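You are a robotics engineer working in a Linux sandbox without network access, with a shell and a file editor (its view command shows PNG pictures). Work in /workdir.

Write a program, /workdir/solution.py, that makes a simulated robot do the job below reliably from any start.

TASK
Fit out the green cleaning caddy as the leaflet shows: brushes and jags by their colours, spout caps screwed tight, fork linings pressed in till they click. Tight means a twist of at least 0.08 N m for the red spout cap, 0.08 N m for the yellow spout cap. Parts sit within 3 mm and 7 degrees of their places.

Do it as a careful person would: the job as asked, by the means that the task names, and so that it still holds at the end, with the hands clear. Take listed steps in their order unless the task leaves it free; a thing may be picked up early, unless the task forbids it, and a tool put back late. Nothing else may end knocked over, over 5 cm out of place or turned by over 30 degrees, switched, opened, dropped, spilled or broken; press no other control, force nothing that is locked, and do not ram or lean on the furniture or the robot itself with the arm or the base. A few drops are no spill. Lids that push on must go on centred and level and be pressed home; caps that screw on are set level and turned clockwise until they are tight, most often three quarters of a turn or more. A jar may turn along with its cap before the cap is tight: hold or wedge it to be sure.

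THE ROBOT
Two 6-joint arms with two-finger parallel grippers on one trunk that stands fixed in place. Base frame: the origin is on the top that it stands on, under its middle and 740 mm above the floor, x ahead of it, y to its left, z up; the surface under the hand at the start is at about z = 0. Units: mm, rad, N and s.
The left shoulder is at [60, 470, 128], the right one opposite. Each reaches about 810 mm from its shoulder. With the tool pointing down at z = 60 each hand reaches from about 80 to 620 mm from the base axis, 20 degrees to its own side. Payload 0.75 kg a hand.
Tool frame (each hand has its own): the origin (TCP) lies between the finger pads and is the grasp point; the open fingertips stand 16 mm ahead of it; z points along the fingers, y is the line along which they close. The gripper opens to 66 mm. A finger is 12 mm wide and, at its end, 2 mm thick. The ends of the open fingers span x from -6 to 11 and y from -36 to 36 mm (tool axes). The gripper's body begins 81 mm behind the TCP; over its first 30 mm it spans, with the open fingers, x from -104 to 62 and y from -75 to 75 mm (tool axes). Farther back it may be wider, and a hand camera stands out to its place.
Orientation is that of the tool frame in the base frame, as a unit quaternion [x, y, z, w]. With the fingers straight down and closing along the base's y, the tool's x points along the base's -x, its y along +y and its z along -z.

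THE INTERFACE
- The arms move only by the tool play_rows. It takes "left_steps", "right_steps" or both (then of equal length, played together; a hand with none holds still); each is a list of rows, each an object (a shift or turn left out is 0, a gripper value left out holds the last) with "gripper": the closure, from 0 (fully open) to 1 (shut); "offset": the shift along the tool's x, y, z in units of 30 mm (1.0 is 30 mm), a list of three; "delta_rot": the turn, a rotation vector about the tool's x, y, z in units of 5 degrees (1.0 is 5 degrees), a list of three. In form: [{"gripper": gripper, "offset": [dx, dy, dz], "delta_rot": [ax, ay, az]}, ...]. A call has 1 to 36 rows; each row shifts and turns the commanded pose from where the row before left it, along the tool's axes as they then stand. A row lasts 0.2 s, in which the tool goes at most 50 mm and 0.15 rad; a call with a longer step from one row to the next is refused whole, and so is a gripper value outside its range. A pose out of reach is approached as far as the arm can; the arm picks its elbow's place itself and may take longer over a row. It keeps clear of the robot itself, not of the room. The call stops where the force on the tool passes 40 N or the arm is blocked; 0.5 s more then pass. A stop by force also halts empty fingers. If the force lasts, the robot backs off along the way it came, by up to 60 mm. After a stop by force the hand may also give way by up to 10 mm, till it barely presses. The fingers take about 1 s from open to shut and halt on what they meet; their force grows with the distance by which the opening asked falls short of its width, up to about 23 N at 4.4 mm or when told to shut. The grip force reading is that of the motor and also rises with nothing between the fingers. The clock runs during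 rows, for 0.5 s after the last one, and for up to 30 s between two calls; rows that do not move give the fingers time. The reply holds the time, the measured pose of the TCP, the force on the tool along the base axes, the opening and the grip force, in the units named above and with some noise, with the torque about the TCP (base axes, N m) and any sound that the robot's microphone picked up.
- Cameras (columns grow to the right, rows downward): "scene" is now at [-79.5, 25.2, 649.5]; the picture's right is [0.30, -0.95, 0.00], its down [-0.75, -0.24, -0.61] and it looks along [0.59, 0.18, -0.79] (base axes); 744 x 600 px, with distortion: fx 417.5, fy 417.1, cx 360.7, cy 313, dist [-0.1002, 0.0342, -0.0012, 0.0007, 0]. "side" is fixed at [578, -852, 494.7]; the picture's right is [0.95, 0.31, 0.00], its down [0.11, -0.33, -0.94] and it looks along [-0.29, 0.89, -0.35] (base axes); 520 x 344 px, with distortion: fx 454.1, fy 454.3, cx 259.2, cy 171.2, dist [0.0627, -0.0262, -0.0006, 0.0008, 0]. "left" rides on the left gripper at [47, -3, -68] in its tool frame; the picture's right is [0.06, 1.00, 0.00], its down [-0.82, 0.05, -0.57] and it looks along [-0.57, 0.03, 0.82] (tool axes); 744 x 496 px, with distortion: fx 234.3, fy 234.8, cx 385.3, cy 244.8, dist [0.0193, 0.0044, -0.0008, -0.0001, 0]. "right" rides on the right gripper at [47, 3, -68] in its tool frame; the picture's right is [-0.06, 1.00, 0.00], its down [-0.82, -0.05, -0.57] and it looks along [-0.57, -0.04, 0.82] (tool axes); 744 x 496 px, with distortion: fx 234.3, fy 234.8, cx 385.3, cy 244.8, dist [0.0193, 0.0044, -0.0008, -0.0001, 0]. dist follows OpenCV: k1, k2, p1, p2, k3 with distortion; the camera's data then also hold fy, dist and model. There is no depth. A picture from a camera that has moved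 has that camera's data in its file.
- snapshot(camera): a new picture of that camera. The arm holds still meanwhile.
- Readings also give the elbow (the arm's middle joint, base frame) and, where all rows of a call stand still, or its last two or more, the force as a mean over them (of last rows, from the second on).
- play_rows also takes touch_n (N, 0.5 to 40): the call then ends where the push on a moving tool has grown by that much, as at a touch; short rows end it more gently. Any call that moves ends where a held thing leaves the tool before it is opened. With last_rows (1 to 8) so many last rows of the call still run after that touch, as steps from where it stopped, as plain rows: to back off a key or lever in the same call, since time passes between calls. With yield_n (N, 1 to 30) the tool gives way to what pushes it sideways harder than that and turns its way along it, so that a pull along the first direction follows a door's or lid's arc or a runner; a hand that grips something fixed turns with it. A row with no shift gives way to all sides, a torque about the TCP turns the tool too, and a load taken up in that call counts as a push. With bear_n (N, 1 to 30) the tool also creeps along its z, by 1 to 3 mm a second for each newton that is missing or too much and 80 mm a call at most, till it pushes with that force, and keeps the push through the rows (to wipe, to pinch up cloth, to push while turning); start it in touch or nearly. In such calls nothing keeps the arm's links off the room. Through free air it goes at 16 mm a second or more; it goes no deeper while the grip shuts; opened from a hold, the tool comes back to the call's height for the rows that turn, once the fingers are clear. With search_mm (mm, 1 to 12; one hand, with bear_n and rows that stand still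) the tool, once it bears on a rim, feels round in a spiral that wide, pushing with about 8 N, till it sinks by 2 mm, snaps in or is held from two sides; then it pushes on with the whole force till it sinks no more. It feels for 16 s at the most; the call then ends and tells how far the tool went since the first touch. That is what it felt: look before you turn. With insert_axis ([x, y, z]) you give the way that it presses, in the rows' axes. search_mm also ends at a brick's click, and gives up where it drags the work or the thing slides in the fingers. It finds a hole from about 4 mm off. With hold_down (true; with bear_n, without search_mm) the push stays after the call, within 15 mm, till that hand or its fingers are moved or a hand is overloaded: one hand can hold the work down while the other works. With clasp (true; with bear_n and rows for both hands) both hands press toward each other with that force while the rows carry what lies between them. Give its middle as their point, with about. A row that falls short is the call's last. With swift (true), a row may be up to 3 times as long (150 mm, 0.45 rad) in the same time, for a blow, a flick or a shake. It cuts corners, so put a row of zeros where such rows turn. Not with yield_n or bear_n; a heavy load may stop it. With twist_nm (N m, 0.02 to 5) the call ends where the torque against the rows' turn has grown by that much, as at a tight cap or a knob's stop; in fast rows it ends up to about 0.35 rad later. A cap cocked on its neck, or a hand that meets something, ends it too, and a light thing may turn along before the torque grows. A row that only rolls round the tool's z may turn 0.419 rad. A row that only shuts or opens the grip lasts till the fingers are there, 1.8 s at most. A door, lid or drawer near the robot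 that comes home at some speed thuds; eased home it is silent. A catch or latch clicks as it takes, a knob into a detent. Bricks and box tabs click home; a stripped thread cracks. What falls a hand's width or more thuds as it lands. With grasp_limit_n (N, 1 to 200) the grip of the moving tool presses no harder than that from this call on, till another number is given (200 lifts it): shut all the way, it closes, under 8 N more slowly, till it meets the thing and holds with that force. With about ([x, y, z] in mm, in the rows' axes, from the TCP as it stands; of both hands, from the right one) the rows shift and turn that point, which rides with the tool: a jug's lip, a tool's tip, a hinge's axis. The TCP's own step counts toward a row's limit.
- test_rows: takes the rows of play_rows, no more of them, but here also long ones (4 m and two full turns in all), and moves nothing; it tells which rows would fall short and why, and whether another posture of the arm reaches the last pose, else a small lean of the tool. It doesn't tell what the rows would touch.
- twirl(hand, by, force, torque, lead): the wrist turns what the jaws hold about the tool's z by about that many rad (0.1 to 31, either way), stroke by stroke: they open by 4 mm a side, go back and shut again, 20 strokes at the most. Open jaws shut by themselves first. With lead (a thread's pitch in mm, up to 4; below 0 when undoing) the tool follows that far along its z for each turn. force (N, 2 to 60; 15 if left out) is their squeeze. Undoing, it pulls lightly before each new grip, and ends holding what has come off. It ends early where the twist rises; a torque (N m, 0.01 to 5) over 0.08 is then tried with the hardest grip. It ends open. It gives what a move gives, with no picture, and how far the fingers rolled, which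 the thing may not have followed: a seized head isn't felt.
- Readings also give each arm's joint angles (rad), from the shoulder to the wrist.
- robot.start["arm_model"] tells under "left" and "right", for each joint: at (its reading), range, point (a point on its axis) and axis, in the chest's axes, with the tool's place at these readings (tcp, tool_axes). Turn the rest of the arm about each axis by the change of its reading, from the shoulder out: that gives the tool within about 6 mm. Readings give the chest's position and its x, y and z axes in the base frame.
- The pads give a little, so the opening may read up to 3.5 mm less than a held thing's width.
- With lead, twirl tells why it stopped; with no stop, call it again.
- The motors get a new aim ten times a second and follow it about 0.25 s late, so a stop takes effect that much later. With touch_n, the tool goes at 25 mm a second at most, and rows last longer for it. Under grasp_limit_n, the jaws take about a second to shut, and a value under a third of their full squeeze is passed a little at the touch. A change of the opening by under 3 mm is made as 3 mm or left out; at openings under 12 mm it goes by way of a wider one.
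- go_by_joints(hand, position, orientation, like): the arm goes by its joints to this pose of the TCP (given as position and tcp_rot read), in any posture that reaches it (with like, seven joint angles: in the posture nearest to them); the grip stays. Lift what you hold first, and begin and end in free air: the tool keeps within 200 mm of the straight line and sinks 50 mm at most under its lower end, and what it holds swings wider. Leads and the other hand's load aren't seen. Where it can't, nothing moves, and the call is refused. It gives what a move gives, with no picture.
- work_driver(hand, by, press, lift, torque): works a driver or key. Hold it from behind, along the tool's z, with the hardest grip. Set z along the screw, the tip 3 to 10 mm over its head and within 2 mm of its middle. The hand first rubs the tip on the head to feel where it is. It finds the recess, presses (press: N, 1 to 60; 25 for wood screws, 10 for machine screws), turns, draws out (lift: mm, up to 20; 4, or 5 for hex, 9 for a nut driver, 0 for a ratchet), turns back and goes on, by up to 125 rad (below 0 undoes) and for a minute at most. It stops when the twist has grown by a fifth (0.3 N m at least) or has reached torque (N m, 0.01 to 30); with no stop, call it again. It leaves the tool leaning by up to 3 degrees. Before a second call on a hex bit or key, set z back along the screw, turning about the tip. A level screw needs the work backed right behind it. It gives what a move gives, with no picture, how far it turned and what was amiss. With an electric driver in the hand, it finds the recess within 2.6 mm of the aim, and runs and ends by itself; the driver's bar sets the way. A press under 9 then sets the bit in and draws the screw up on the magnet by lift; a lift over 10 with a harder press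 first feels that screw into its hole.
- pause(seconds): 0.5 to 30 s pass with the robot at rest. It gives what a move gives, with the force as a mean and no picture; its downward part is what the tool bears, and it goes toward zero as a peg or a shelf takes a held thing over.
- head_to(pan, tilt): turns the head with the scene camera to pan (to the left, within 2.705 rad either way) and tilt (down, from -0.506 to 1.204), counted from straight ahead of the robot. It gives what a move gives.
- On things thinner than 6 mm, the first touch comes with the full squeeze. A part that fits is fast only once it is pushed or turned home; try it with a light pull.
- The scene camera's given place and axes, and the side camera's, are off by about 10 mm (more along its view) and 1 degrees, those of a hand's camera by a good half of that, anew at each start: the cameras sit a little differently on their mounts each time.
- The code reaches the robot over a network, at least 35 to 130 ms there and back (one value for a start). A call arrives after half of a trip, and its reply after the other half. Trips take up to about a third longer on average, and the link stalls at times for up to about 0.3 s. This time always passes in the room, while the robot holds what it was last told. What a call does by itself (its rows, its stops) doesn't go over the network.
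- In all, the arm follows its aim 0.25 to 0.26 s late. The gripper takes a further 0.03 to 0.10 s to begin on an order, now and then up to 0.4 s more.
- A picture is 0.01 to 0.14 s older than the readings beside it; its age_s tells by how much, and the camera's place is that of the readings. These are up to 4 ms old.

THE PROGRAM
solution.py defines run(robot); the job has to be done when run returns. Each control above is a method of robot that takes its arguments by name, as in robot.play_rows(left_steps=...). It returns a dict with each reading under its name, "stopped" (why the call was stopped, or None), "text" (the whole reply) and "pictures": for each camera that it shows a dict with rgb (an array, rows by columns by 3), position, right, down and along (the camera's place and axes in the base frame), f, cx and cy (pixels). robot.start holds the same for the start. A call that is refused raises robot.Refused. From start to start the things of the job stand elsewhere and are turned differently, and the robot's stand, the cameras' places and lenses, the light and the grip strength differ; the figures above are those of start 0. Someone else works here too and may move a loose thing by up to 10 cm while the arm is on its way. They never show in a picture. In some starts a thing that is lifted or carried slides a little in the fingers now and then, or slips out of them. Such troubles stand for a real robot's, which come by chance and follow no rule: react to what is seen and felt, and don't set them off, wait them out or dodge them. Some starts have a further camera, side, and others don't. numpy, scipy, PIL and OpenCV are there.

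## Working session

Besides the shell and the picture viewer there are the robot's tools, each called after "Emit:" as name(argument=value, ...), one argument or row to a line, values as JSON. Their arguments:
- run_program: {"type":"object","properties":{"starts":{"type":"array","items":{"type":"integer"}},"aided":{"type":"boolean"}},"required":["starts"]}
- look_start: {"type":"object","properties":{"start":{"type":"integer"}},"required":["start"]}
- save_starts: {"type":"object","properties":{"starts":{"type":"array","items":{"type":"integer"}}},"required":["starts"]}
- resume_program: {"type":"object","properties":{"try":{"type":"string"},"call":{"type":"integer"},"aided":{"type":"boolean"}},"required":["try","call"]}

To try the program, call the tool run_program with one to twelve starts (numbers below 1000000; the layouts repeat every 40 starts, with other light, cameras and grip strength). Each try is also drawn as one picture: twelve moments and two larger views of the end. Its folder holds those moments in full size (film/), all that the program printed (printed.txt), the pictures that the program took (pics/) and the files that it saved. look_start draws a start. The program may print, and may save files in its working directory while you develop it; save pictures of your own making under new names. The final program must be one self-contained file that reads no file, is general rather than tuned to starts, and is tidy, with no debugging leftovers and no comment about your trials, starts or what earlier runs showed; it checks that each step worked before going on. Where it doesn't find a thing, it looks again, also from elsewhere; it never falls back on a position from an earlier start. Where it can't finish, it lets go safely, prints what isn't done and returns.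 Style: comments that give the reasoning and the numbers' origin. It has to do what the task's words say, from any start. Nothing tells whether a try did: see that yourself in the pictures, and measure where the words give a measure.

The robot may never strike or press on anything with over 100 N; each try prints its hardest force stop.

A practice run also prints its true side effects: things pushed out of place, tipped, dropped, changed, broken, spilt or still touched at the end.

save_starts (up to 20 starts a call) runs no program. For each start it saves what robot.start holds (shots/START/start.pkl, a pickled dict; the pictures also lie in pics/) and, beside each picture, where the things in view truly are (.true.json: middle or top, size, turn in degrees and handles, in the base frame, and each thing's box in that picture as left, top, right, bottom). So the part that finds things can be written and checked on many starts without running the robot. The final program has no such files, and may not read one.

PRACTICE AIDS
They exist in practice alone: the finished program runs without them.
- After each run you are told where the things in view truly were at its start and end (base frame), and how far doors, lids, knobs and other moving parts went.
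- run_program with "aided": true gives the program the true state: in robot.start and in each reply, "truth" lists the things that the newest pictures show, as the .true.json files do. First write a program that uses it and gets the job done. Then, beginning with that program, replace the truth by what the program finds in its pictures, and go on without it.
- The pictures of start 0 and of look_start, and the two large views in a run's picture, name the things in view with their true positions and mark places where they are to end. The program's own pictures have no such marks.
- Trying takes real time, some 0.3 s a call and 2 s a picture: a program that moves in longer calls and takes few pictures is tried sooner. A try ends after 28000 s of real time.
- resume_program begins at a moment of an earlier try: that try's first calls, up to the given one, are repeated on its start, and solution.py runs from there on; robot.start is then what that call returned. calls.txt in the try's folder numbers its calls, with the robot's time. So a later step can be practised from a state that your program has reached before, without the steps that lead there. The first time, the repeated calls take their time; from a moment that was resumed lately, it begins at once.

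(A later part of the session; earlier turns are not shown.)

Emit:
run_program(
  starts=[120,121,122,123,124,125,126,127,128,129,130,131],
)

```text
start 120: the program ran to its end; ended at 1212 s after 913 calls; force stops 0; side effects: none; picture: runs/025_start120/film.png
truly, at the start (base frame, mm): caddy fork middle [445.0, 425.0, 85.0], turned -90.0 degrees; caddy fork middle [445.0, 495.0, 85.0], turned -90.0 degrees; three colour tip block middle [227.0, 493.0, 32.0], turned -166.0 degrees; red bore brush middle [455.0, 162.0, 56.0], turned -90.0 degrees; yellow bore brush middle [455.0, 330.0, 56.0], turned -90.0 degrees; blue bore brush middle [455.0, 106.0, 56.0], turned -90.0 degrees; red patch jag middle [455.0, 50.0, 47.0], turned -90.0 degrees; yellow patch jag middle [455.0, 218.0, 47.0], turned -90.0 degrees; blue patch jag middle [455.0, 274.0, 47.0], turned -90.0 degrees; square solvent bottle middle [231.0, -71.0, 55.0], turned -107.0 degrees; square oil bottle middle [475.0, -184.0, 52.0], turned -140.0 degrees; patch tin middle [171.0, 110.0, 21.0], turned 17.0 degrees; wooden rod handle middle [410.0, -205.0, 71.0], turned -90.0 degrees; brass rod guide middle [533.0, -136.0, 15.0], turned -124.0 degrees; orange fork lining middle [455.0, 580.0, 34.0], turned -90.0 degrees; orange fork lining middle [370.0, 580.0, 34.0], turned -90.0 degrees
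truly, at the end (base frame, mm): caddy fork middle [311.0, 351.0, 90.0], turned -90.0 degrees; caddy fork middle [311.0, 28.0, 90.0], turned 90.0 degrees; three colour tip block middle [279.0, 265.0, 42.0], turned -90.0 degrees; red bore brush middle [294.0, 300.0, 86.0], turned 161.0 degrees; yellow bore brush middle [294.0, 266.0, 86.0], turned -60.0 degrees; blue bore brush middle [294.0, 231.0, 86.0], turned 105.0 degrees; red patch jag middle [264.0, 300.0, 77.0], turned -59.0 degrees; yellow patch jag middle [264.0, 265.0, 77.0], turned -26.0 degrees; blue patch jag middle [264.0, 230.0, 77.0], turned 161.0 degrees; square solvent bottle middle [349.0, 150.0, 61.0], turned 1.0 degrees; square oil bottle middle [280.0, 88.0, 58.0], turned -89.0 degrees; patch tin middle [274.0, 161.0, 43.0], turned -120.0 degrees; wooden rod handle middle [353.0, 295.0, 75.0], turned -78.0 degrees; brass rod guide middle [353.0, 235.0, 57.0], turned 21.0 degrees; orange fork lining middle [311.0, 28.0, 142.0], turned 90.0 degrees; orange fork lining middle [311.0, 351.0, 142.0], turned -90.0 degrees
The caddy is fitted out.

start 121: the program ran to its end; ended at 1507 s after 1098 calls; force stops 0; side effects: none; picture: runs/025_start121/film.png
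truly, at the start (base frame, mm): caddy fork middle [445.0, 425.0, 85.0], turned -90.0 degrees; caddy fork middle [445.0, 495.0, 85.0], turned -90.0 degrees; three colour tip block middle [271.0, 579.0, 32.0], turned 8.0 degrees; red bore brush middle [455.0, 162.0, 56.0], turned -90.0 degrees; yellow bore brush middle [455.0, 330.0, 56.0], turned -90.0 degrees; blue bore brush middle [455.0, 106.0, 56.0], turned -90.0 degrees; red patch jag middle [455.0, 50.0, 47.0], turned -90.0 degrees; yellow patch jag middle [455.0, 218.0, 47.0], turned -90.0 degrees; blue patch jag middle [455.0, 274.0, 47.0], turned -90.0 degrees; square solvent bottle middle [446.0, -69.0, 55.0], turned 19.0 degrees; square oil bottle middle [600.0, -129.0, 17.0], turned -8.0 degrees; patch tin middle [209.0, -72.0, 27.0], turned -18.0 degrees; wooden rod handle middle [410.0, -205.0, 71.0], turned -90.0 degrees; brass rod guide middle [326.0, -163.0, 27.0], turned -84.0 degrees; orange fork lining middle [488.0, 573.0, 25.0], turned 41.0 degrees; orange fork lining middle [383.0, 561.0, 25.0], turned 103.0 degrees
truly, at the end (base frame, mm): caddy fork middle [311.0, 351.0, 90.0], turned -90.0 degrees; caddy fork middle [311.0, 27.0, 90.0], turned 90.0 degrees; three colour tip block middle [279.0, 264.0, 42.0], turned -90.0 degrees; red bore brush middle [294.0, 299.0, 86.0], turned 138.0 degrees; yellow bore brush middle [294.0, 264.0, 86.0], turned 28.0 degrees; blue bore brush middle [294.0, 229.0, 86.0], turned 105.0 degrees; red patch jag middle [264.0, 299.0, 77.0], turned 48.0 degrees; yellow patch jag middle [264.0, 264.0, 77.0], turned 26.0 degrees; blue patch jag middle [264.0, 230.0, 77.0], turned -166.0 degrees; square solvent bottle middle [349.0, 150.0, 61.0], turned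 -89.0 degrees; square oil bottle middle [280.0, 88.0, 58.0], turned -1.0 degrees; patch tin middle [273.0, 162.0, 43.0], turned 70.0 degrees; wooden rod handle middle [352.0, 296.0, 75.0], turned -52.0 degrees; brass rod guide middle [352.0, 234.0, 57.0], turned -26.0 degrees; orange fork lining middle [311.0, 351.0, 142.0], turned -90.0 degrees; orange fork lining middle [311.0, 27.0, 142.0], turned -90.0 degrees
The caddy is fitted out.

start 122: the program ran to its end; ended at 1361 s after 995 calls; force stops 0; side effects: none; picture: runs/025_start122/film.png
truly, at the start (base frame, mm): caddy fork middle [445.0, 425.0, 85.0], turned -90.0 degrees; caddy fork middle [445.0, 495.0, 85.0], turned -90.0 degrees; three colour tip block middle [250.0, 522.0, 32.0], turned -25.0 degrees; red bore brush middle [455.0, 162.0, 56.0], turned -90.0 degrees; yellow bore brush middle [455.0, 330.0, 56.0], turned -90.0 degrees; blue bore brush middle [455.0, 106.0, 56.0], turned -90.0 degrees; red patch jag middle [455.0, 50.0, 47.0], turned -90.0 degrees; yellow patch jag middle [455.0, 218.0, 47.0], turned -90.0 degrees; blue patch jag middle [455.0, 274.0, 47.0], turned -90.0 degrees; square solvent bottle middle [480.0, -13.0, 55.0], turned 94.0 degrees; square oil bottle middle [196.0, -91.0, 52.0], turned 174.0 degrees; patch tin middle [476.0, -163.0, 27.0], turned 45.0 degrees; wooden rod handle middle [410.0, -205.0, 71.0], turned -90.0 degrees; brass rod guide middle [206.0, 27.0, 27.0], turned -168.0 degrees; orange fork lining middle [514.0, 559.0, 22.0], turned 0.0 degrees; orange fork lining middle [351.0, 520.0, 25.0], turned 138.0 degrees
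truly, at the end (base frame, mm): caddy fork middle [311.0, 352.0, 90.0], turned -90.0 degrees; caddy fork middle [310.0, 27.0, 90.0], turned 90.0 degrees; three colour tip block middle [279.0, 265.0, 42.0], turned -90.0 degrees; red bore brush middle [293.0, 300.0, 86.0], turned -33.0 degrees; yellow bore brush middle [294.0, 265.0, 86.0], turned 12.0 degrees; blue bore brush middle [294.0, 229.0, 86.0], turned 102.0 degrees; red patch jag middle [264.0, 299.0, 77.0], turned 164.0 degrees; yellow patch jag middle [264.0, 264.0, 77.0], turned 30.0 degrees; blue patch jag middle [264.0, 229.0, 77.0], turned 22.0 degrees; square solvent bottle middle [348.0, 150.0, 61.0], turned -89.0 degrees; square oil bottle middle [280.0, 88.0, 58.0], turned 89.0 degrees; patch tin middle [274.0, 162.0, 43.0], turned -78.0 degrees; wooden rod handle middle [352.0, 296.0, 75.0], turned -72.0 degrees; brass rod guide middle [352.0, 235.0, 57.0], turned -157.0 degrees; orange fork lining middle [310.0, 27.0, 142.0], turned 89.0 degrees; orange fork lining middle [311.0, 352.0, 142.0], turned -90.0 degrees
The caddy is fitted out.

start 123: the program ran to its end; ended at 1370 s after 1014 calls; force stops 0; side effects: none; picture: runs/025_start123/film.png
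truly, at the start (base frame, mm): caddy fork middle [445.0, 475.0, 85.0], turned -90.0 degrees; caddy fork middle [445.0, 545.0, 85.0], turned -90.0 degrees; three colour tip block middle [222.0, 614.0, 32.0], turned 111.0 degrees; red bore brush middle [455.0, 212.0, 56.0], turned -90.0 degrees; yellow bore brush middle [455.0, 380.0, 56.0], turned -90.0 degrees; blue bore brush middle [455.0, 156.0, 56.0], turned -90.0 degrees; red patch jag middle [455.0, 100.0, 47.0], turned -90.0 degrees; yellow patch jag middle [455.0, 268.0, 47.0], turned -90.0 degrees; blue patch jag middle [455.0, 324.0, 47.0], turned -90.0 degrees; square solvent bottle middle [101.0, 160.0, 22.0], turned -106.0 degrees; square oil bottle middle [566.0, -51.0, 17.0], turned 64.0 degrees; patch tin middle [211.0, -109.0, 27.0], turned 84.0 degrees; wooden rod handle middle [410.0, -155.0, 71.0], turned -90.0 degrees; brass rod guide middle [500.0, -60.0, 27.0], turned 0.0 degrees; orange fork lining middle [404.0, 642.0, 25.0], turned 112.0 degrees; orange fork lining middle [334.0, 571.0, 25.0], turned -7.0 degrees
truly, at the end (base frame, mm): caddy fork middle [311.0, 401.0, 90.0], turned -90.0 degrees; caddy fork middle [310.0, 78.0, 90.0], turned -90.0 degrees; three colour tip block middle [277.0, 314.0, 42.0], turned -90.0 degrees; red bore brush middle [292.0, 349.0, 86.0], turned -42.0 degrees; yellow bore brush middle [292.0, 315.0, 86.0], turned 35.0 degrees; blue bore brush middle [292.0, 280.0, 86.0], turned -4.0 degrees; red patch jag middle [263.0, 349.0, 77.0], turned -47.0 degrees; yellow patch jag middle [262.0, 314.0, 77.0], turned 0.0 degrees; blue patch jag middle [262.0, 279.0, 77.0], turned -1.0 degrees; square solvent bottle middle [348.0, 200.0, 61.0], turned -88.0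 degrees; square oil bottle middle [280.0, 138.0, 58.0], turned 0.0 degrees; patch tin middle [274.0, 211.0, 43.0], turned -167.0 degrees; wooden rod handle middle [352.0, 344.0, 75.0], turned 71.0 degrees; brass rod guide middle [352.0, 285.0, 57.0], turned 98.0 degrees; orange fork lining middle [310.0, 78.0, 142.0], turned 90.0 degrees; orange fork lining middle [311.0, 401.0, 142.0], turned -90.0 degrees
The caddy is fitted out.

start 124: the program ran to its end; ended at 1396 s after 1026 calls; force stops 0; side effects: none; picture: runs/025_start124/film.png
truly, at the start (base frame, mm): caddy fork middle [445.0, 425.0, 85.0], turned -90.0 degrees; caddy fork middle [445.0, 495.0, 85.0], turned -90.0 degrees; three colour tip block middle [327.0, 444.0, 32.0], turned -113.0 degrees; red bore brush middle [455.0, 162.0, 56.0], turned -90.0 degrees; yellow bore brush middle [455.0, 330.0, 56.0], turned -90.0 degrees; blue bore brush middle [455.0, 106.0, 56.0], turned -90.0 degrees; red patch jag middle [455.0, 50.0, 47.0], turned -90.0 degrees; yellow patch jag middle [455.0, 218.0, 47.0], turned -90.0 degrees; blue patch jag middle [455.0, 274.0, 47.0], turned -90.0 degrees; square solvent bottle middle [468.0, -175.0, 55.0], turned -76.0 degrees; square oil bottle middle [527.0, -52.0, 40.0], turned -173.0 degrees; patch tin middle [208.0, -161.0, 27.0], turned 114.0 degrees; wooden rod handle middle [410.0, -205.0, 71.0], turned -90.0 degrees; brass rod guide middle [393.0, -55.0, 27.0], turned 171.0 degrees; orange fork lining middle [475.0, 573.0, 25.0], turned 100.0 degrees; orange fork lining middle [364.0, 559.0, 25.0], turned 86.0 degrees
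truly, at the end (base frame, mm): caddy fork middle [311.0, 352.0, 90.0], turned -90.0 degrees; caddy fork middle [310.0, 27.0, 90.0], turned -90.0 degrees; three colour tip block middle [278.0, 266.0, 42.0], turned -90.0 degrees; red bore brush middle [292.0, 301.0, 86.0], turned 165.0 degrees; yellow bore brush middle [292.0, 266.0, 86.0], turned 36.0 degrees; blue bore brush middle [292.0, 231.0, 86.0], turned 100.0 degrees; red patch jag middle [263.0, 300.0, 77.0], turned 58.0 degrees; yellow patch jag middle [262.0, 265.0, 77.0], turned 158.0 degrees; blue patch jag middle [262.0, 231.0, 77.0], turned 169.0 degrees; square solvent bottle middle [348.0, 150.0, 61.0], turned 179.0 degrees; square oil bottle middle [280.0, 88.0, 58.0], turned 0.0 degrees; patch tin middle [273.0, 161.0, 43.0], turned -92.0 degrees; wooden rod handle middle [351.0, 295.0, 75.0], turned -70.0 degrees; brass rod guide middle [352.0, 235.0, 57.0], turned -112.0 degrees; orange fork lining middle [310.0, 27.0, 142.0], turned 90.0 degrees; orange fork lining middle [311.0, 352.0, 142.0], turned 90.0 degrees
The caddy is fitted out.

start 125: the program ran to its end; ended at 1627 s after 1174 calls; force stops 0; side effects: none; picture: runs/025_start125/film.png
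truly, at the start (base frame, mm): caddy fork middle [445.0, 425.0, 85.0], turned -90.0 degrees; caddy fork middle [445.0, 495.0, 85.0], turned -90.0 degrees; three colour tip block middle [168.0, 181.0, 28.0], turned -114.0 degrees; red bore brush middle [455.0, 162.0, 56.0], turned -90.0 degrees; yellow bore brush middle [455.0, 330.0, 56.0], turned -90.0 degrees; blue bore brush middle [455.0, 106.0, 56.0], turned -90.0 degrees; red patch jag middle [455.0, 50.0, 47.0], turned -90.0 degrees; yellow patch jag middle [455.0, 218.0, 47.0], turned -90.0 degrees; blue patch jag middle [455.0, 274.0, 47.0], turned -90.0 degrees; square solvent bottle middle [442.0, -20.0, 55.0], turned -54.0 degrees; square oil bottle middle [261.0, -75.0, 52.0], turned 44.0 degrees; patch tin middle [167.0, 2.0, 15.0], turned -84.0 degrees; wooden rod handle middle [410.0, -205.0, 71.0], turned -90.0 degrees; brass rod guide middle [369.0, -185.0, 27.0], turned -149.0 degrees; orange fork lining middle [475.0, 592.0, 25.0], turned -48.0 degrees; orange fork lining middle [328.0, 599.0, 25.0], turned 111.0 degrees
truly, at the end (base frame, mm): caddy fork middle [310.0, 352.0, 90.0], turned -90.0 degrees; caddy fork middle [311.0, 27.0, 90.0], turned -90.0 degrees; three colour tip block middle [279.0, 264.0, 42.0], turned -90.0 degrees; red bore brush middle [294.0, 299.0, 86.0], turned 121.0 degrees; yellow bore brush middle [294.0, 264.0, 86.0], turned 61.0 degrees; blue bore brush middle [294.0, 229.0, 86.0], turned 139.0 degrees; red patch jag middle [264.0, 299.0, 77.0], turned 76.0 degrees; yellow patch jag middle [264.0, 264.0, 77.0], turned -135.0 degrees; blue patch jag middle [264.0, 230.0, 77.0], turned -131.0 degrees; square solvent bottle middle [348.0, 150.0, 61.0], turned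 88.0 degrees; square oil bottle middle [280.0, 88.0, 58.0], turned 180.0 degrees; patch tin middle [274.0, 161.0, 43.0], turned 66.0 degrees; wooden rod handle middle [353.0, 295.0, 75.0], turned -96.0 degrees; brass rod guide middle [353.0, 234.0, 57.0], turned 157.0 degrees; orange fork lining middle [311.0, 27.0, 142.0], turned -90.0 degrees; orange fork lining middle [310.0, 352.0, 142.0], turned -89.0 degrees
The caddy is fitted out.

start 126: the program ran to its end; ended at 1243 s after 911 calls; force stops 0; side effects: none; picture: runs/025_start126/film.png
truly, at the start (base frame, mm): caddy fork middle [445.0, 425.0, 85.0], turned -90.0 degrees; caddy fork middle [445.0, 495.0, 85.0], turned -90.0 degrees; three colour tip block middle [310.0, 449.0, 32.0], turned -114.0 degrees; red bore brush middle [455.0, 162.0, 56.0], turned -90.0 degrees; yellow bore brush middle [455.0, 330.0, 56.0], turned -90.0 degrees; blue bore brush middle [455.0, 106.0, 56.0], turned -90.0 degrees; red patch jag middle [455.0, 50.0, 47.0], turned -90.0 degrees; yellow patch jag middle [455.0, 218.0, 47.0], turned -90.0 degrees; blue patch jag middle [455.0, 274.0, 47.0], turned -90.0 degrees; square solvent bottle middle [552.0, -127.0, 43.0], turned 163.0 degrees; square oil bottle middle [319.0, -212.0, 52.0], turned -107.0 degrees; patch tin middle [197.0, -83.0, 27.0], turned -153.0 degrees; wooden rod handle middle [410.0, -205.0, 71.0], turned -90.0 degrees; brass rod guide middle [413.0, 70.0, 27.0], turned 150.0 degrees; orange fork lining middle [455.0, 580.0, 34.0], turned -90.0 degrees; orange fork lining middle [392.0, 542.0, 25.0], turned -115.0 degrees
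truly, at the end (base frame, mm): caddy fork middle [310.0, 352.0, 90.0], turned -90.0 degrees; caddy fork middle [309.0, 27.0, 90.0], turned -90.0 degrees; three colour tip block middle [279.0, 266.0, 42.0], turned -90.0 degrees; red bore brush middle [294.0, 300.0, 86.0], turned -88.0 degrees; yellow bore brush middle [294.0, 266.0, 86.0], turned 22.0 degrees; blue bore brush middle [294.0, 231.0, 86.0], turned 106.0 degrees; red patch jag middle [264.0, 300.0, 77.0], turned -161.0 degrees; yellow patch jag middle [264.0, 266.0, 77.0], turned 59.0 degrees; blue patch jag middle [264.0, 231.0, 77.0], turned 8.0 degrees; square solvent bottle middle [348.0, 150.0, 61.0], turned -180.0 degrees; square oil bottle middle [280.0, 88.0, 58.0], turned -1.0 degrees; patch tin middle [274.0, 163.0, 43.0], turned -21.0 degrees; wooden rod handle middle [352.0, 295.0, 75.0], turned -77.0 degrees; brass rod guide middle [352.0, 234.0, 57.0], turned -23.0 degrees; orange fork lining middle [309.0, 27.0, 142.0], turned -90.0 degrees; orange fork lining middle [310.0, 352.0, 142.0], turned -90.0 degrees
The caddy is fitted out.

start 127: the program ran to its end; ended at 1479 s after 1076 calls; force stops 0; side effects: none; picture: runs/025_start127/film.png
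truly, at the start (base frame, mm): caddy fork middle [445.0, 425.0, 85.0], turned -90.0 degrees; caddy fork middle [445.0, 495.0, 85.0], turned -90.0 degrees; three colour tip block middle [231.0, 508.0, 32.0], turned 123.0 degrees; red bore brush middle [455.0, 162.0, 56.0], turned -90.0 degrees; yellow bore brush middle [455.0, 330.0, 56.0], turned -90.0 degrees; blue bore brush middle [455.0, 106.0, 56.0], turned -90.0 degrees; red patch jag middle [455.0, 50.0, 47.0], turned -90.0 degrees; yellow patch jag middle [455.0, 218.0, 47.0], turned -90.0 degrees; blue patch jag middle [455.0, 274.0, 47.0], turned -90.0 degrees; square solvent bottle middle [390.0, -45.0, 55.0], turned 0.0 degrees; square oil bottle middle [584.0, -133.0, 17.0], turned -106.0 degrees; patch tin middle [173.0, -130.0, 21.0], turned 33.0 degrees; wooden rod handle middle [410.0, -205.0, 71.0], turned -90.0 degrees; brass rod guide middle [255.0, -182.0, 27.0], turned -105.0 degrees; orange fork lining middle [456.0, 609.0, 25.0], turned 76.0 degrees; orange fork lining middle [369.0, 537.0, 25.0], turned 72.0 degrees
truly, at the end (base frame, mm): caddy fork middle [311.0, 352.0, 90.0], turned -90.0 degrees; caddy fork middle [310.0, 28.0, 90.0], turned 90.0 degrees; three colour tip block middle [278.0, 264.0, 42.0], turned -90.0 degrees; red bore brush middle [294.0, 299.0, 86.0], turned -109.0 degrees; yellow bore brush middle [294.0, 264.0, 86.0], turned 34.0 degrees; blue bore brush middle [293.0, 229.0, 86.0], turned 115.0 degrees; red patch jag middle [263.0, 300.0, 77.0], turned -149.0 degrees; yellow patch jag middle [263.0, 264.0, 77.0], turned 56.0 degrees; blue patch jag middle [263.0, 229.0, 77.0], turned -12.0 degrees; square solvent bottle middle [348.0, 150.0, 61.0], turned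 -179.0 degrees; square oil bottle middle [280.0, 88.0, 58.0], turned -2.0 degrees; patch tin middle [273.0, 162.0, 43.0], turned -43.0 degrees; wooden rod handle middle [352.0, 295.0, 75.0], turned -99.0 degrees; brass rod guide middle [352.0, 234.0, 57.0], turned -21.0 degrees; orange fork lining middle [310.0, 28.0, 142.0], turned 90.0 degrees; orange fork lining middle [311.0, 352.0, 142.0], turned 90.0 degrees
The caddy is fitted out.

start 128: the program ran to its end; ended at 1258 s after 920 calls; force stops 0; side effects: none; picture: runs/025_start128/film.png
truly, at the start (base frame, mm): caddy fork middle [445.0, 475.0, 85.0], turned -90.0 degrees; caddy fork middle [445.0, 545.0, 85.0], turned -90.0 degrees; three colour tip block middle [203.0, 587.0, 32.0], turned 54.0 degrees; red bore brush middle [455.0, 212.0, 56.0], turned -90.0 degrees; yellow bore brush middle [455.0, 380.0, 56.0], turned -90.0 degrees; blue bore brush middle [455.0, 156.0, 56.0], turned -90.0 degrees; red patch jag middle [455.0, 100.0, 47.0], turned -90.0 degrees; yellow patch jag middle [455.0, 268.0, 47.0], turned -90.0 degrees; blue patch jag middle [455.0, 324.0, 47.0], turned -90.0 degrees; square solvent bottle middle [317.0, -53.0, 55.0], turned 39.0 degrees; square oil bottle middle [209.0, -30.0, 52.0], turned 177.0 degrees; patch tin middle [166.0, 41.0, 15.0], turned -29.0 degrees; wooden rod handle middle [410.0, -155.0, 71.0], turned -90.0 degrees; brass rod guide middle [339.0, -158.0, 27.0], turned 180.0 degrees; orange fork lining middle [480.0, 652.0, 25.0], turned 44.0 degrees; orange fork lining middle [370.0, 630.0, 34.0], turned -90.0 degrees
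truly, at the end (base frame, mm): caddy fork middle [311.0, 402.0, 90.0], turned -90.0 degrees; caddy fork middle [310.0, 78.0, 90.0], turned -90.0 degrees; three colour tip block middle [278.0, 316.0, 42.0], turned -90.0 degrees; red bore brush middle [293.0, 350.0, 86.0], turned -95.0 degrees; yellow bore brush middle [292.0, 316.0, 86.0], turned 44.0 degrees; blue bore brush middle [293.0, 280.0, 86.0], turned 75.0 degrees; red patch jag middle [263.0, 351.0, 77.0], turned 33.0 degrees; yellow patch jag middle [262.0, 316.0, 77.0], turned 14.0 degrees; blue patch jag middle [263.0, 281.0, 77.0], turned -146.0 degrees; square solvent bottle middle [348.0, 200.0, 61.0], turned 91.0 degrees; square oil bottle middle [280.0, 138.0, 58.0], turned -91.0 degrees; patch tin middle [273.0, 213.0, 43.0], turned -178.0 degrees; wooden rod handle middle [352.0, 346.0, 75.0], turned 72.0 degrees; brass rod guide middle [352.0, 284.0, 57.0], turned -97.0 degrees; orange fork lining middle [310.0, 78.0, 142.0], turned 90.0 degrees; orange fork lining middle [311.0, 402.0, 142.0], turned -90.0 degrees
The caddy is fitted out.

start 129: the program ran to its end; ended at 1340 s after 947 calls; force stops 0; side effects: none; picture: runs/025_start129/film.png
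truly, at the start (base frame, mm): caddy fork middle [445.0, 425.0, 85.0], turned -90.0 degrees; caddy fork middle [445.0, 495.0, 85.0], turned -90.0 degrees; three colour tip block middle [314.0, 512.0, 32.0], turned -17.0 degrees; red bore brush middle [455.0, 162.0, 56.0], turned -90.0 degrees; yellow bore brush middle [455.0, 330.0, 56.0], turned -90.0 degrees; blue bore brush middle [455.0, 106.0, 56.0], turned -90.0 degrees; red patch jag middle [455.0, 50.0, 47.0], turned -90.0 degrees; yellow patch jag middle [455.0, 218.0, 47.0], turned -90.0 degrees; blue patch jag middle [455.0, 274.0, 47.0], turned -90.0 degrees; square solvent bottle middle [443.0, -14.0, 55.0], turned 71.0 degrees; square oil bottle middle [403.0, -150.0, 52.0], turned 162.0 degrees; patch tin middle [172.0, 67.0, 21.0], turned 54.0 degrees; wooden rod handle middle [410.0, -205.0, 71.0], turned -90.0 degrees; brass rod guide middle [232.0, -42.0, 27.0], turned 38.0 degrees; orange fork lining middle [455.0, 580.0, 34.0], turned -90.0 degrees; orange fork lining middle [370.0, 580.0, 34.0], turned -90.0 degrees
truly, at the end (base frame, mm): caddy fork middle [309.0, 352.0, 90.0], turned -90.0 degrees; caddy fork middle [309.0, 28.0, 90.0], turned 90.0 degrees; three colour tip block middle [277.0, 266.0, 42.0], turned -90.0 degrees; red bore brush middle [292.0, 301.0, 86.0], turned 123.0 degrees; yellow bore brush middle [292.0, 266.0, 86.0], turned 26.0 degrees; blue bore brush middle [292.0, 231.0, 86.0], turned 141.0 degrees; red patch jag middle [262.0, 300.0, 77.0], turned 89.0 degrees; yellow patch jag middle [263.0, 266.0, 77.0], turned 26.0 degrees; blue patch jag middle [262.0, 231.0, 77.0], turned -147.0 degrees; square solvent bottle middle [348.0, 150.0, 61.0], turned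 -179.0 degrees; square oil bottle middle [280.0, 88.0, 58.0], turned -1.0 degrees; patch tin middle [273.0, 162.0, 43.0], turned -79.0 degrees; wooden rod handle middle [352.0, 295.0, 75.0], turned -85.0 degrees; brass rod guide middle [352.0, 235.0, 57.0], turned 112.0 degrees; orange fork lining middle [309.0, 28.0, 142.0], turned 90.0 degrees; orange fork lining middle [309.0, 352.0, 142.0], turned -90.0 degrees
The caddy is fitted out.

start 130: the program ran to its end; ended at 1439 s after 1012 calls; force stops 0; side effects: none; picture: runs/025_start130/film.png
truly, at the start (base frame, mm): caddy fork middle [445.0, 425.0, 85.0], turned -90.0 degrees; caddy fork middle [445.0, 495.0, 85.0], turned -90.0 degrees; three colour tip block middle [257.0, 425.0, 32.0], turned -166.0 degrees; red bore brush middle [455.0, 162.0, 56.0], turned -90.0 degrees; yellow bore brush middle [455.0, 330.0, 56.0], turned -90.0 degrees; blue bore brush middle [455.0, 106.0, 56.0], turned -90.0 degrees; red patch jag middle [455.0, 50.0, 47.0], turned -90.0 degrees; yellow patch jag middle [455.0, 218.0, 47.0], turned -90.0 degrees; blue patch jag middle [455.0, 274.0, 47.0], turned -90.0 degrees; square solvent bottle middle [481.0, -93.0, 55.0], turned -118.0 degrees; square oil bottle middle [594.0, -131.0, 17.0], turned -66.0 degrees; patch tin middle [263.0, -192.0, 27.0], turned 59.0 degrees; wooden rod handle middle [410.0, -205.0, 71.0], turned -90.0 degrees; brass rod guide middle [379.0, -98.0, 27.0], turned -50.0 degrees; orange fork lining middle [492.0, 565.0, 25.0], turned -60.0 degrees; orange fork lining middle [331.0, 601.0, 25.0], turned 96.0 degrees
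truly, at the end (base frame, mm): caddy fork middle [311.0, 352.0, 90.0], turned -90.0 degrees; caddy fork middle [310.0, 28.0, 90.0], turned 90.0 degrees; three colour tip block middle [279.0, 265.0, 42.0], turned -90.0 degrees; red bore brush middle [294.0, 300.0, 86.0], turned -13.0 degrees; yellow bore brush middle [294.0, 266.0, 86.0], turned 46.0 degrees; blue bore brush middle [293.0, 230.0, 86.0], turned 106.0 degrees; red patch jag middle [263.0, 300.0, 77.0], turned -44.0 degrees; yellow patch jag middle [264.0, 264.0, 77.0], turned -21.0 degrees; blue patch jag middle [264.0, 230.0, 77.0], turned -3.0 degrees; square solvent bottle middle [348.0, 150.0, 61.0], turned 92.0 degrees; square oil bottle middle [280.0, 88.0, 58.0], turned 90.0 degrees; patch tin middle [273.0, 161.0, 43.0], turned -99.0 degrees; wooden rod handle middle [353.0, 295.0, 75.0], turned -77.0 degrees; brass rod guide middle [352.0, 235.0, 57.0], turned 5.0 degrees; orange fork lining middle [310.0, 28.0, 142.0], turned -90.0 degrees; orange fork lining middle [311.0, 352.0, 142.0], turned 90.0 degrees
The caddy is fitted out.

start 131: the program ran to its end; ended at 1595 s after 1115 calls; force stops 0; side effects: none; picture: runs/025_start131/film.png
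truly, at the start (base frame, mm): caddy fork middle [445.0, 425.0, 85.0], turned -90.0 degrees; caddy fork middle [445.0, 495.0, 85.0], turned -90.0 degrees; three colour tip block middle [237.0, 475.0, 32.0], turned -76.0 degrees; red bore brush middle [455.0, 162.0, 56.0], turned -90.0 degrees; yellow bore brush middle [455.0, 330.0, 56.0], turned -90.0 degrees; blue bore brush middle [455.0, 106.0, 56.0], turned -90.0 degrees; red patch jag middle [455.0, 50.0, 47.0], turned -90.0 degrees; yellow patch jag middle [455.0, 218.0, 47.0], turned -90.0 degrees; blue patch jag middle [455.0, 274.0, 47.0], turned -90.0 degrees; square solvent bottle middle [533.0, -131.0, 43.0], turned 1.0 degrees; square oil bottle middle [166.0, -138.0, 40.0], turned -59.0 degrees; patch tin middle [446.0, -33.0, 27.0], turned 67.0 degrees; wooden rod handle middle [410.0, -205.0, 71.0], turned -90.0 degrees; brass rod guide middle [414.0, -146.0, 27.0], turned -33.0 degrees; orange fork lining middle [488.0, 584.0, 25.0], turned -49.0 degrees; orange fork lining middle [364.0, 602.0, 25.0], turned 74.0 degrees
truly, at the end (base frame, mm): caddy fork middle [310.0, 352.0, 90.0], turned -90.0 degrees; caddy fork middle [310.0, 28.0, 90.0], turned -90.0 degrees; three colour tip block middle [278.0, 265.0, 42.0], turned -89.0 degrees; red bore brush middle [292.0, 301.0, 86.0], turned -16.0 degrees; yellow bore brush middle [293.0, 265.0, 86.0], turned -79.0 degrees; blue bore brush middle [293.0, 231.0, 86.0], turned 104.0 degrees; red patch jag middle [263.0, 300.0, 77.0], turned 76.0 degrees; yellow patch jag middle [263.0, 265.0, 77.0], turned 34.0 degrees; blue patch jag middle [263.0, 230.0, 77.0], turned -157.0 degrees; square solvent bottle middle [348.0, 150.0, 61.0], turned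 91.0 degrees; square oil bottle middle [280.0, 89.0, 58.0], turned -90.0 degrees; patch tin middle [273.0, 161.0, 43.0], turned 168.0 degrees; wooden rod handle middle [351.0, 296.0, 75.0], turned -71.0 degrees; brass rod guide middle [352.0, 235.0, 57.0], turned 98.0 degrees; orange fork lining middle [310.0, 28.0, 142.0], turned -90.0 degrees; orange fork lining middle [310.0, 352.0, 142.0], turned 90.0 degrees
The caddy is fitted out.
```

```bash
cd /workdir; cp solution.py dev/final_025.py; cp -r src dev/src_025; ls runs/025_start120 runs/025_start120/film; grep -n twirl runs/025_start120/calls.txt | cut -c1-260; du -sh runs; df -h . | tail -1
```

```text
runs/025_start120:
calls.txt
film
film.png
pics
printed.txt
solution.py

runs/025_start120/film:
00_0s.png
01_44s.png
02_82s.png
03_146s.png
04_204s.png
05_287s.png
06_397s.png
07_547s.png
08_713s.png
09_897s.png
10_1053s.png
11_1212s.png
553:553 676.6 s twirl
557:557 703.9 s twirl
563:563 738.0 s twirl
611:611 815.4 s twirl
619:619 851.4 s twirl
627:627 896.2 s twirl
13G	runs
/dev/vda        252G   16G   66G  20% /
```

View /workdir/runs/025_start125/film.png

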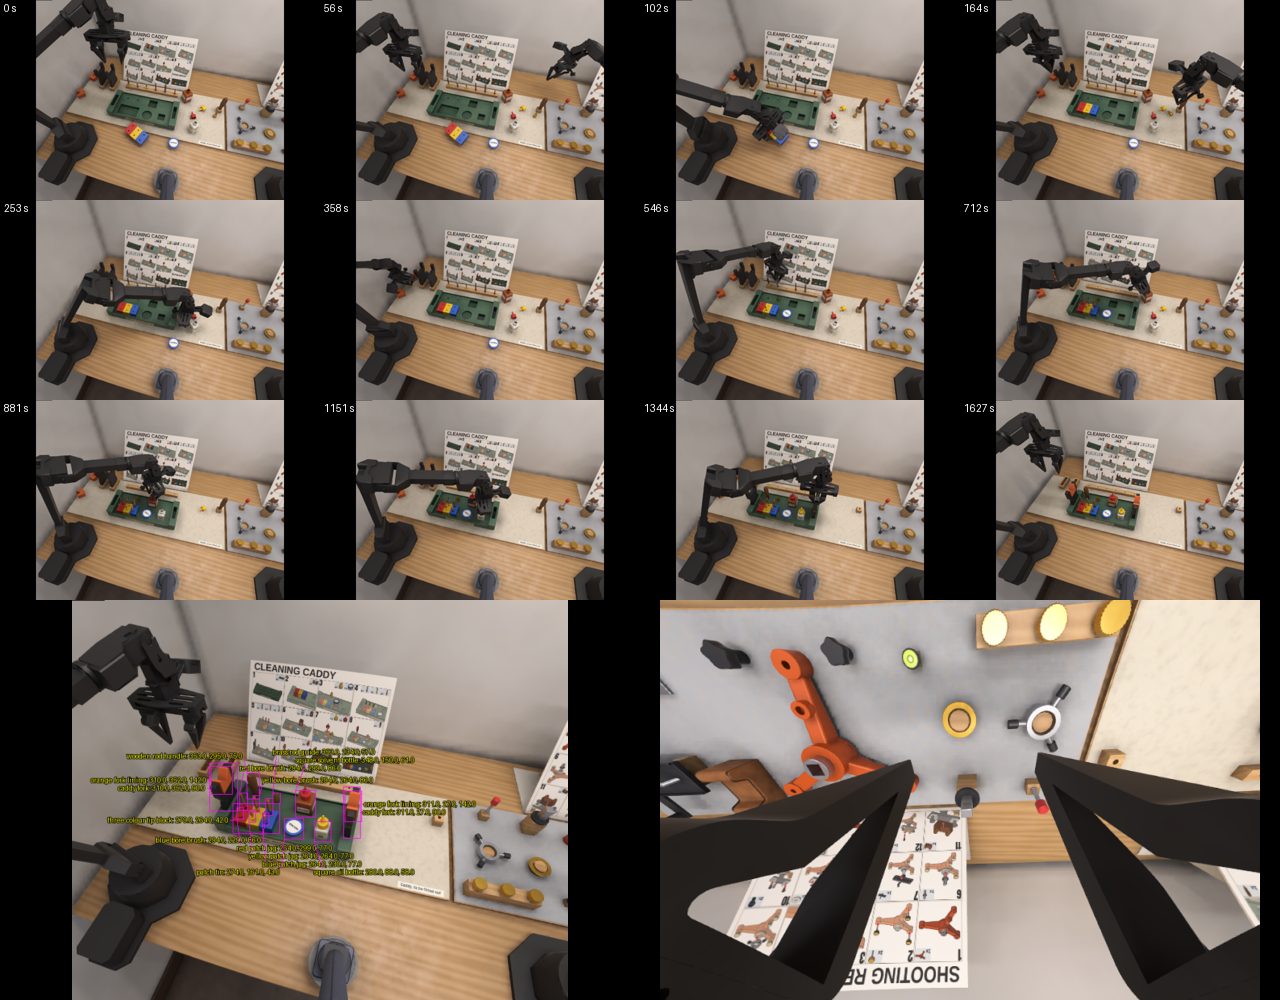

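```bash
cd /workdir; cat src/10_geometry.py src/20_kinematics.py
```

```text
"""Fits out the green cleaning caddy as its leaflet shows.

1. The head's camera finds the caddy. Both hand cameras then view it from several postures, which
   gives the arms' joint errors and the caddy's place to about a millimetre.
2. The loose parts are found by fitting models of their shapes and colours to the hands' pictures.
3. Place by place, in the leaflet's order, a part is looked at again, gripped, put down and
   regripped where one grasp won't do, and felt into its hole with a light push. Caps are twirled
   until the twist rises; linings are pressed until they click.
4. Each step is checked by eye, by touch or by ear, and a setback leads to a new look and another
   go. At the end the whole caddy is looked over, and the hands move clear.
"""

import collections
import contextlib
import functools
import itertools
import re

import cv2
import numpy as np
from scipy.sparse.csgraph import dijkstra
from scipy.spatial import ConvexHull
from scipy.spatial.transform import Rotation

cv2.setNumThreads(1)


# ======================================================================================
# Poses (4 x 4 matrices, mm and rad) and solids made of convex pieces
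# ======================================================================================

EX, EY, EZ = np.eye(3)
DEG = np.pi / 180


def unit(v):
    v = np.asarray(v, float)
    return v / np.maximum(np.linalg.norm(v, axis=-1, keepdims=True), 1e-12)


def shift(x=0.0, y=0.0, z=0.0):
    T = np.eye(4)
    T[:3, 3] = x, y, z
    return T


def turn(rotvec):
    T = np.eye(4)
    T[:3, :3] = cv2.Rodrigues(np.asarray(rotvec, float))[0]
    return T


def rot_x(angle):
    return turn(EX * angle)


def rot_y(angle):
    return turn(EY * angle)


def rot_z(angle):
    return turn(EZ * angle)


def step(v):
    """The pose for six numbers: a shift and a rotation vector."""
    T = turn(v[3:6])
    T[:3, 3] = v[:3]
    return T


def unstep(T):
    return np.r_[T[:3, 3], Rotation.from_matrix(T[:3, :3]).as_rotvec()]


def inv(T):
    U = T.copy()
    U[..., :3, :3] = np.swapaxes(T[..., :3, :3], -1, -2)
    U[..., :3, 3:] = -U[..., :3, :3] @ T[..., :3, 3:]
    return U


def apply(T, points):
    return np.asarray(points) @ T[:3, :3].T + T[:3, 3]


def nudged(T, v):
    """T shifted and turned about its own origin, both along the outer frame's axes."""
    U = turn(v[3:6]) @ T
    U[:3, 3] = T[:3, 3] + v[:3]
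    return U


def difference(A, B):
    """The six numbers v for which nudged(B, v) is A."""
    return np.r_[A[:3, 3] - B[:3, 3], Rotation.from_matrix(A[:3, :3] @ B[:3, :3].T).as_rotvec()]


def apart(A, B):
    """Distance and angle between two poses."""
    v = difference(A, B)
    return np.linalg.norm(v[:3]), np.linalg.norm(v[3:])


def angle_between(a, b):
    return np.arccos(np.clip(unit(a) @ unit(b), -1, 1))


def swing(a, b):
    """The smallest rotation vector that turns direction a into direction b."""
    return unit(np.cross(a, b)) * angle_between(a, b)


class Piece:
    """A convex body: its corners, its face planes (n, d with n.x + d <= 0 inside) and colour."""

    def __init__(self, corners, colour=None):
        self.corners = np.asarray(corners, float)
        self.colour = colour
        self.hull = ConvexHull(self.corners)
        _, first = np.unique(np.round(self.hull.equations, 4) + 0.0, axis=0, return_index=True)
        self.planes = self.hull.equations[first]
        self.centre = (self.corners.min(0) + self.corners.max(0)) / 2
        self.radius = np.linalg.norm(self.corners - self.centre, axis=1).max()

    def distance(self, points):
        """Signed distance; near an outer edge it errs on the short, safe side."""
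        return (points @ self.planes[:, :3].T + self.planes[:, 3]).max(-1)

    def fences(self):
        """Planes that touch the piece: its faces, and a fan of them round every sharp edge."""
        fans = [unit(n + (m - n) * share) for _, _, n, m in self.edges() if n @ m < 0.8 for share in (0.3, 0.5, 0.7)]
        normals = unit(np.unique(np.round(list(self.planes[:, :3]) + fans, 3) + 0.0, axis=0))
        return np.c_[normals, -(self.corners @ normals.T).max(0)]

    def gap(self, poses, other):
        """The distance to another piece at each of some poses in its frame; never too long."""
        def beyond(fences, corners):
            return (fences @ corners).min(2).max(1)
        ours, theirs = (np.c_[piece.corners, np.ones(len(piece.corners))].T for piece in (self, other))
        return np.maximum(beyond(other.fences, poses @ ours), beyond(self.fences, inv(poses) @ theirs))

    def hides(self, eye, points, margin):
        """Which sight lines from the eye to the points pass through the piece, grown by margin."""
        near = self.planes[:, :3] @ eye + self.planes[:, 3] - margin
        far = points @ self.planes[:, :3].T + self.planes[:, 3] - margin
        with np.errstate(divide="ignore", invalid="ignore"):
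            crossing = near / (near - far)
        enter = np.where(near > 0, np.where(far < 0, crossing, 2.0), 0.0).max(1)
        leave = np.where((near <= 0) & (far > 0), crossing, 1.0).min(1)
        return enter < leave

    def top(self, xy, pose):
        """The height over these places of the piece at a pose; minus infinity beside it."""
        planes = self.planes @ inv(pose)
        up = planes[planes[:, 2] > 0.01]
        z = (-(xy @ up[:, :2].T + up[:, 3]) / up[:, 2]).min(1)
        return np.where((np.c_[xy, z] @ planes[:, :3].T + planes[:, 3]).max(1) < 0.01, z, -np.inf)

    def scatter(self, spacing):
        """Points spread evenly over the faces, and their normals."""
        a, b, c = self.corners[self.hull.simplices].transpose(1, 0, 2)
        run = np.cumsum(np.linalg.norm(np.cross(b - a, c - a), axis=1) / 2)
        ranks = np.arange(0.5, max(run[-1] / spacing ** 2, 8))
        face = np.searchsorted(run, ranks / (ranks[-1] + 0.5) * run[-1])
        shares = np.outer(ranks, (0.7549, 0.5698)) % 1  # steps by the plastic number never bunch up
        shares = np.where(shares.sum(1, keepdims=True) > 1, 1 - shares, shares)
        return a[face] + shares[:, :1] * (b - a)[face] + shares[:, 1:] * (c - a)[face], self.hull.equations[face, :3]

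    def edges(self):
        """Each edge as its two ends and the normals of the two faces that meet in it."""
        normals = self.hull.equations[:, :3]
        for i, neighbours in enumerate(self.hull.neighbors):
            for k, j in enumerate(neighbours):
                if j > i and normals[i] @ normals[j] < 0.9999:
                    a, b = self.corners[np.delete(self.hull.simplices[i], k)]
                    yield a, b, normals[i], normals[j]


def box(xs, ys, zs, colour=None, bevel=0.0):
    corners = np.array(list(itertools.product(xs, ys, zs)), float)
    if bevel:
        inward = np.sign(corners.mean(0) - corners) * bevel
        corners = np.vstack([corners + inward * keep for keep in 1 - np.eye(3)])
    return Piece(corners, colour)


def prism(outline, ys, colour=None):
    """A convex outline in x and z, drawn out along y."""
    return Piece([(x, y, z) for x, z in outline for y in ys], colour)


def ring(radius, z, at=(0, 0), sides=24):
    angles = np.arange(sides) * 2 * np.pi / sides
    radius = radius * 2 / (1 + np.cos(np.pi / sides))  # as much outside the circle as inside
    return np.c_[at[0] + radius * np.cos(angles), at[1] + radius * np.sin(angles), np.full(sides, z)]


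def lathe(profile, colour=None, at=(0, 0), sides=24):
    """A convex profile of (radius, z) turned about the vertical."""
    return Piece(np.vstack([ring(r, z, at, sides) for r, z in profile]), colour)


def rectangle(centre, size, z):
    signs = np.array([(-1, -1), (1, -1), (1, 1), (-1, 1)])
    return np.c_[np.add(centre, signs * np.divide(size, 2)), np.full(4, z)]


class Mark:
    """An outline on a face (a hole's rim, a label) or, with two points, a single line."""

    def __init__(self, points, normal, colour=None):
        self.points, self.normal, self.colour = np.asarray(points, float), unit(normal), colour

    def covers(self, points):
        sides = np.cross(np.roll(self.points, -1, 0) - self.points, points[:, None] - self.points) @ self.normal
        return (np.abs((points - self.points[0]) @ self.normal) < 0.1) & ((sides > 0).all(1) | (sides < 0).all(1))

    def edges(self):
        count = len(self.points)
        for i in range(count if count > 2 else 1):
            yield self.points[i], self.points[(i + 1) % count], self.normal, self.normal


Edges = collections.namedtuple("Edges", "points spans face1 face2 sharp")


class Solid:
    """Convex pieces and marks, with sample points along every edge that a picture may show.

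    An edge shows where it is the outline as seen from the camera. If it is sharp it shows
    between two visible faces too, unless `rounded` says that the real edges are eased.
    """

    def __init__(self, pieces, marks=(), spacing=2.0, rounded=False):
        self.pieces, self.marks = list(pieces), list(marks)
        self.corners = np.vstack([piece.corners for piece in self.pieces])
        self.centre = (self.corners.min(0) + self.corners.max(0)) / 2
        self.radius = np.linalg.norm(self.corners - self.centre, axis=1).max()
        self.spacing, self.rounded = spacing, rounded

    def edges(self):
        rows = []
        for owner in self.pieces + self.marks:
            is_mark = isinstance(owner, Mark)
            for a, b, n1, n2 in owner.edges():
                length = np.linalg.norm(b - a)
                count = max(1, round(length / self.spacing))
                sharp = is_mark or (n1 @ n2 < 0.6 and not self.rounded)
                rows += [(*(a + (b - a) * (k + 0.5) / count), *((b - a) / count), *n1, *n2, sharp, is_mark)
                         for k in range(count)]
        rows = np.array(rows)
        # A seam where one piece lies against another is no edge of the whole.
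        buried = np.zeros(len(rows), bool)
        for face, other in ((6, 9), (9, 6)):
            n, m = rows[:, face:face + 3], rows[:, other:other + 3]
            inward = -unit(m - n * (m * n).sum(1, keepdims=True))
            buried |= self.distance(rows[:, :3] + 0.2 * n + 0.05 * inward) < 0
        rows = rows[~buried | (rows[:, 13] > 0)]
        return Edges(*(part.copy() for part in np.split(rows[:, :12], 4, axis=1)), rows[:, 12] > 0)

    def distance(self, points):
        return np.min([piece.distance(points) for piece in self.pieces], axis=0)

    def skin(self):
        """Some 600 points on the surface, with their normals and the index of their colour."""
        spacing = np.sqrt(sum(piece.hull.area for piece in self.pieces) / 600)
        scattered = [piece.scatter(spacing) for piece in self.pieces]
        colours = np.concatenate([[COLOURS.index(piece.colour)] * len(points) for piece, (points, _) in zip(self.pieces, scattered)])
        points, normals = map(np.vstack, zip(*scattered))
        for mark in self.marks:
            if mark.colour:
                colours[mark.covers(points)] = COLOURS.index(mark.colour)
        bare = self.distance(points + 0.3 * normals) > 0
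        return points[bare], normals[bare], colours[bare]

    def hides(self, eye, points, margin):
        hidden = np.zeros(len(points), bool)
        rays = unit(points - eye)
        for piece in self.pieces:
            to_centre = piece.centre - eye
            close = to_centre @ to_centre - (rays @ to_centre) ** 2 < (piece.radius + abs(margin)) ** 2
            if close.any():
                hidden[close] |= piece.hides(eye, points[close], margin)
        return hidden

    def seen_from(self, eye):
        """Indices of the edge samples that show from an eye given in the solid's frame."""
        edges = self.edges
        rays = unit(eye - edges.points)
        a, b = np.einsum("ij,ij->i", rays, edges.face1), np.einsum("ij,ij->i", rays, edges.face2)
        shown = np.flatnonzero((a * b < 0) | (edges.sharp & (np.minimum(a, b) > 0.12)))
        return shown[~self.hides(eye, edges.points[shown], -0.3)]

    def moved(self, pose):
        return Solid([Piece(apply(pose, piece.corners), piece.colour) for piece in self.pieces])

    def gaps(self, poses, obstacles, cap):
        """For each pose, the least distance to some (solid, pose) pairs; exact only from -1 to cap."""
        gap = np.full(len(poses), float(cap))
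        centres = np.array([(*piece.centre, 1) for piece in self.pieces])
        radii = np.array([piece.radius for piece in self.pieces])
        middles = (poses @ np.r_[self.centre, 1])[:, :3]
        for solid, at in obstacles:
            close = np.linalg.norm(middles - apply(at, solid.centre), axis=1) < self.radius + solid.radius + cap
            close = np.flatnonzero(close & (gap > -1))
            local = inv(at) @ poses[close]
            spheres = np.swapaxes(local @ centres.T, 1, 2)[..., :3]
            for other in solid.pieces if len(close) else ():
                least = other.distance(spheres) - radii
                for k in np.flatnonzero(least.min(0) < cap):
                    near = (least[:, k] < gap[close]) & (gap[close] > -1)
                    if near.any():
                        gap[close[near]] = np.minimum(gap[close[near]], self.pieces[k].gap(local[near], other))
        return gap
# ======================================================================================
# The arms' kinematics. Joint angles are those of the right arm; the left one reads its
# waist and its two rolls with the opposite sign. Lengths are those of robot.start["arm_model"].
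# ======================================================================================

HANDS = ("left", "right")
SHOULDER = {"left": np.array([60.0, 470.0, 128.0]), "right": np.array([60.0, -470.0, 128.0])}
JOINT_SIGNS = {"left": np.array([-1, 1, 1, -1, 1, -1]), "right": np.ones(6)}
# test_rows holds a waist back at 1.34 rad toward the middle and 1.08 rad outward, to keep the arm off the trunk.
JOINT_RANGE = {hand: np.array([waist, (-1.815, 1.222), (0.035, 3.107), (-3.054, 3.054), (-1.833, 2.199), (-3.054, 3.054)])
               for hand, waist in (("left", (-1.34, 1.08)), ("right", (-1.08, 1.34)))}
UPPER_ARM, FOREARM, HAND = np.array([59.55, 0.0, 300.0]), 300.0, 199.8
JOINT_STIFFNESS = np.array([90, 240, 240, 95, 100, 10])  # N m per rad, from the force readings while pressing
DOWN = rot_y(np.pi)  # the tool's orientation with the fingers straight down


def spins(axis, angles):
    """Rotation matrices about a coordinate axis (1 for y, 2 for z) for an array of angles."""
    R = np.zeros(np.shape(angles) + (3, 3))
    i, j = (axis + 1) % 3, (axis + 2) % 3
    R[..., axis, axis] = 1
    R[..., i, i] = R[..., j, j] = np.cos(angles)
    R[..., j, i] = np.sin(angles)
    R[..., i, j] = -R[..., j, i]
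    return R


def chain(hand, q):
    """Elbow, wrist and the tool's pose for joint angles q (any number of them at once)."""
    q = np.moveaxis(np.asarray(q, float), -1, 0)
    R = spins(2, q[0]) @ spins(1, q[1])
    elbow = SHOULDER[hand] + R @ UPPER_ARM
    R = R @ spins(1, q[2])
    wrist = elbow + FOREARM * R[..., 2]
    tool = np.zeros(q.shape[1:] + (4, 4))
    tool[..., :3, :3] = R @ spins(2, q[3]) @ spins(1, q[4]) @ spins(2, q[5])
    tool[..., :3, 3] = wrist + HAND * tool[..., :3, 2]
    tool[..., 3, 3] = 1
    return elbow, wrist, tool


def forward(hand, q):
    return chain(hand, q)[2]


def inverse(hand, tool):
    """Joint angles for tool poses, elbow up and wrist bent as at the start; NaN out of reach."""
    wrist = tool[..., :3, 3] - HAND * tool[..., :3, 2] - SHOULDER[hand]
    out, up = np.hypot(wrist[..., 0], wrist[..., 1]), wrist[..., 2]
    upper, kink = np.linalg.norm(UPPER_ARM), np.arctan2(UPPER_ARM[0], UPPER_ARM[2])
    with np.errstate(invalid="ignore"):
        bend = np.arccos((out ** 2 + up ** 2 - upper ** 2 - FOREARM ** 2) / (2 * upper * FOREARM))
    waist = np.arctan2(wrist[..., 1], wrist[..., 0])
    shoulder = np.arctan2(out, up) - np.arctan2(FOREARM * np.sin(bend), upper + FOREARM * np.cos(bend)) - kink
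    M = np.swapaxes(spins(2, waist) @ spins(1, shoulder + bend + kink), -1, -2) @ tool[..., :3, :3]
    return np.stack([waist, shoulder, bend + kink, np.arctan2(M[..., 1, 2], M[..., 0, 2]),
                     np.arccos(np.clip(M[..., 2, 2], -1, 1)), np.arctan2(M[..., 2, 1], -M[..., 2, 0])], -1)


def in_range(hand, q, margin):
    with np.errstate(invalid="ignore"):
        return ((q > JOINT_RANGE[hand][:, 0] + margin) & (q < JOINT_RANGE[hand][:, 1] - margin)).all(-1)


def jacobian(hand, q):
    """Shift and turn of the tool per rad of each joint."""
    tools = forward(hand, q + np.vstack([np.zeros(6), np.eye(6) * 1e-5]))
    return np.array([difference(T, tools[0]) for T in tools[1:]]).T / 1e-5


def lead(q, heading):
    """How far the motors' aim must lie ahead for the joints to come to rest at q.

    The shoulder and elbow sag with the lever of the weight beyond them, and every joint stops
    short by its friction when it comes from one side (heading, -1 to 1). The numbers are fitted
    to the readings after free moves; what is left scatters by 2 to 3 mrad.
    """
    elbow, wrist, tool = chain("left", np.r_[0.0, q[1:]])
    weight = 0.25 * elbow[0] + 0.5 * wrist[0] + 0.25 * tool[0, 3]
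    on_shoulder, on_elbow = (weight - SHOULDER["left"][0]) / 1000, (weight - elbow[0]) / 1000
    sag = np.array([0, 35 * on_shoulder, 25 * on_elbow, 0, 0, 0])
    friction = np.array([2.5, 2 + 28 * abs(on_shoulder), 7, 2.7, 3.3, 2.5])
    return (friction * heading - sag) / 1000
```

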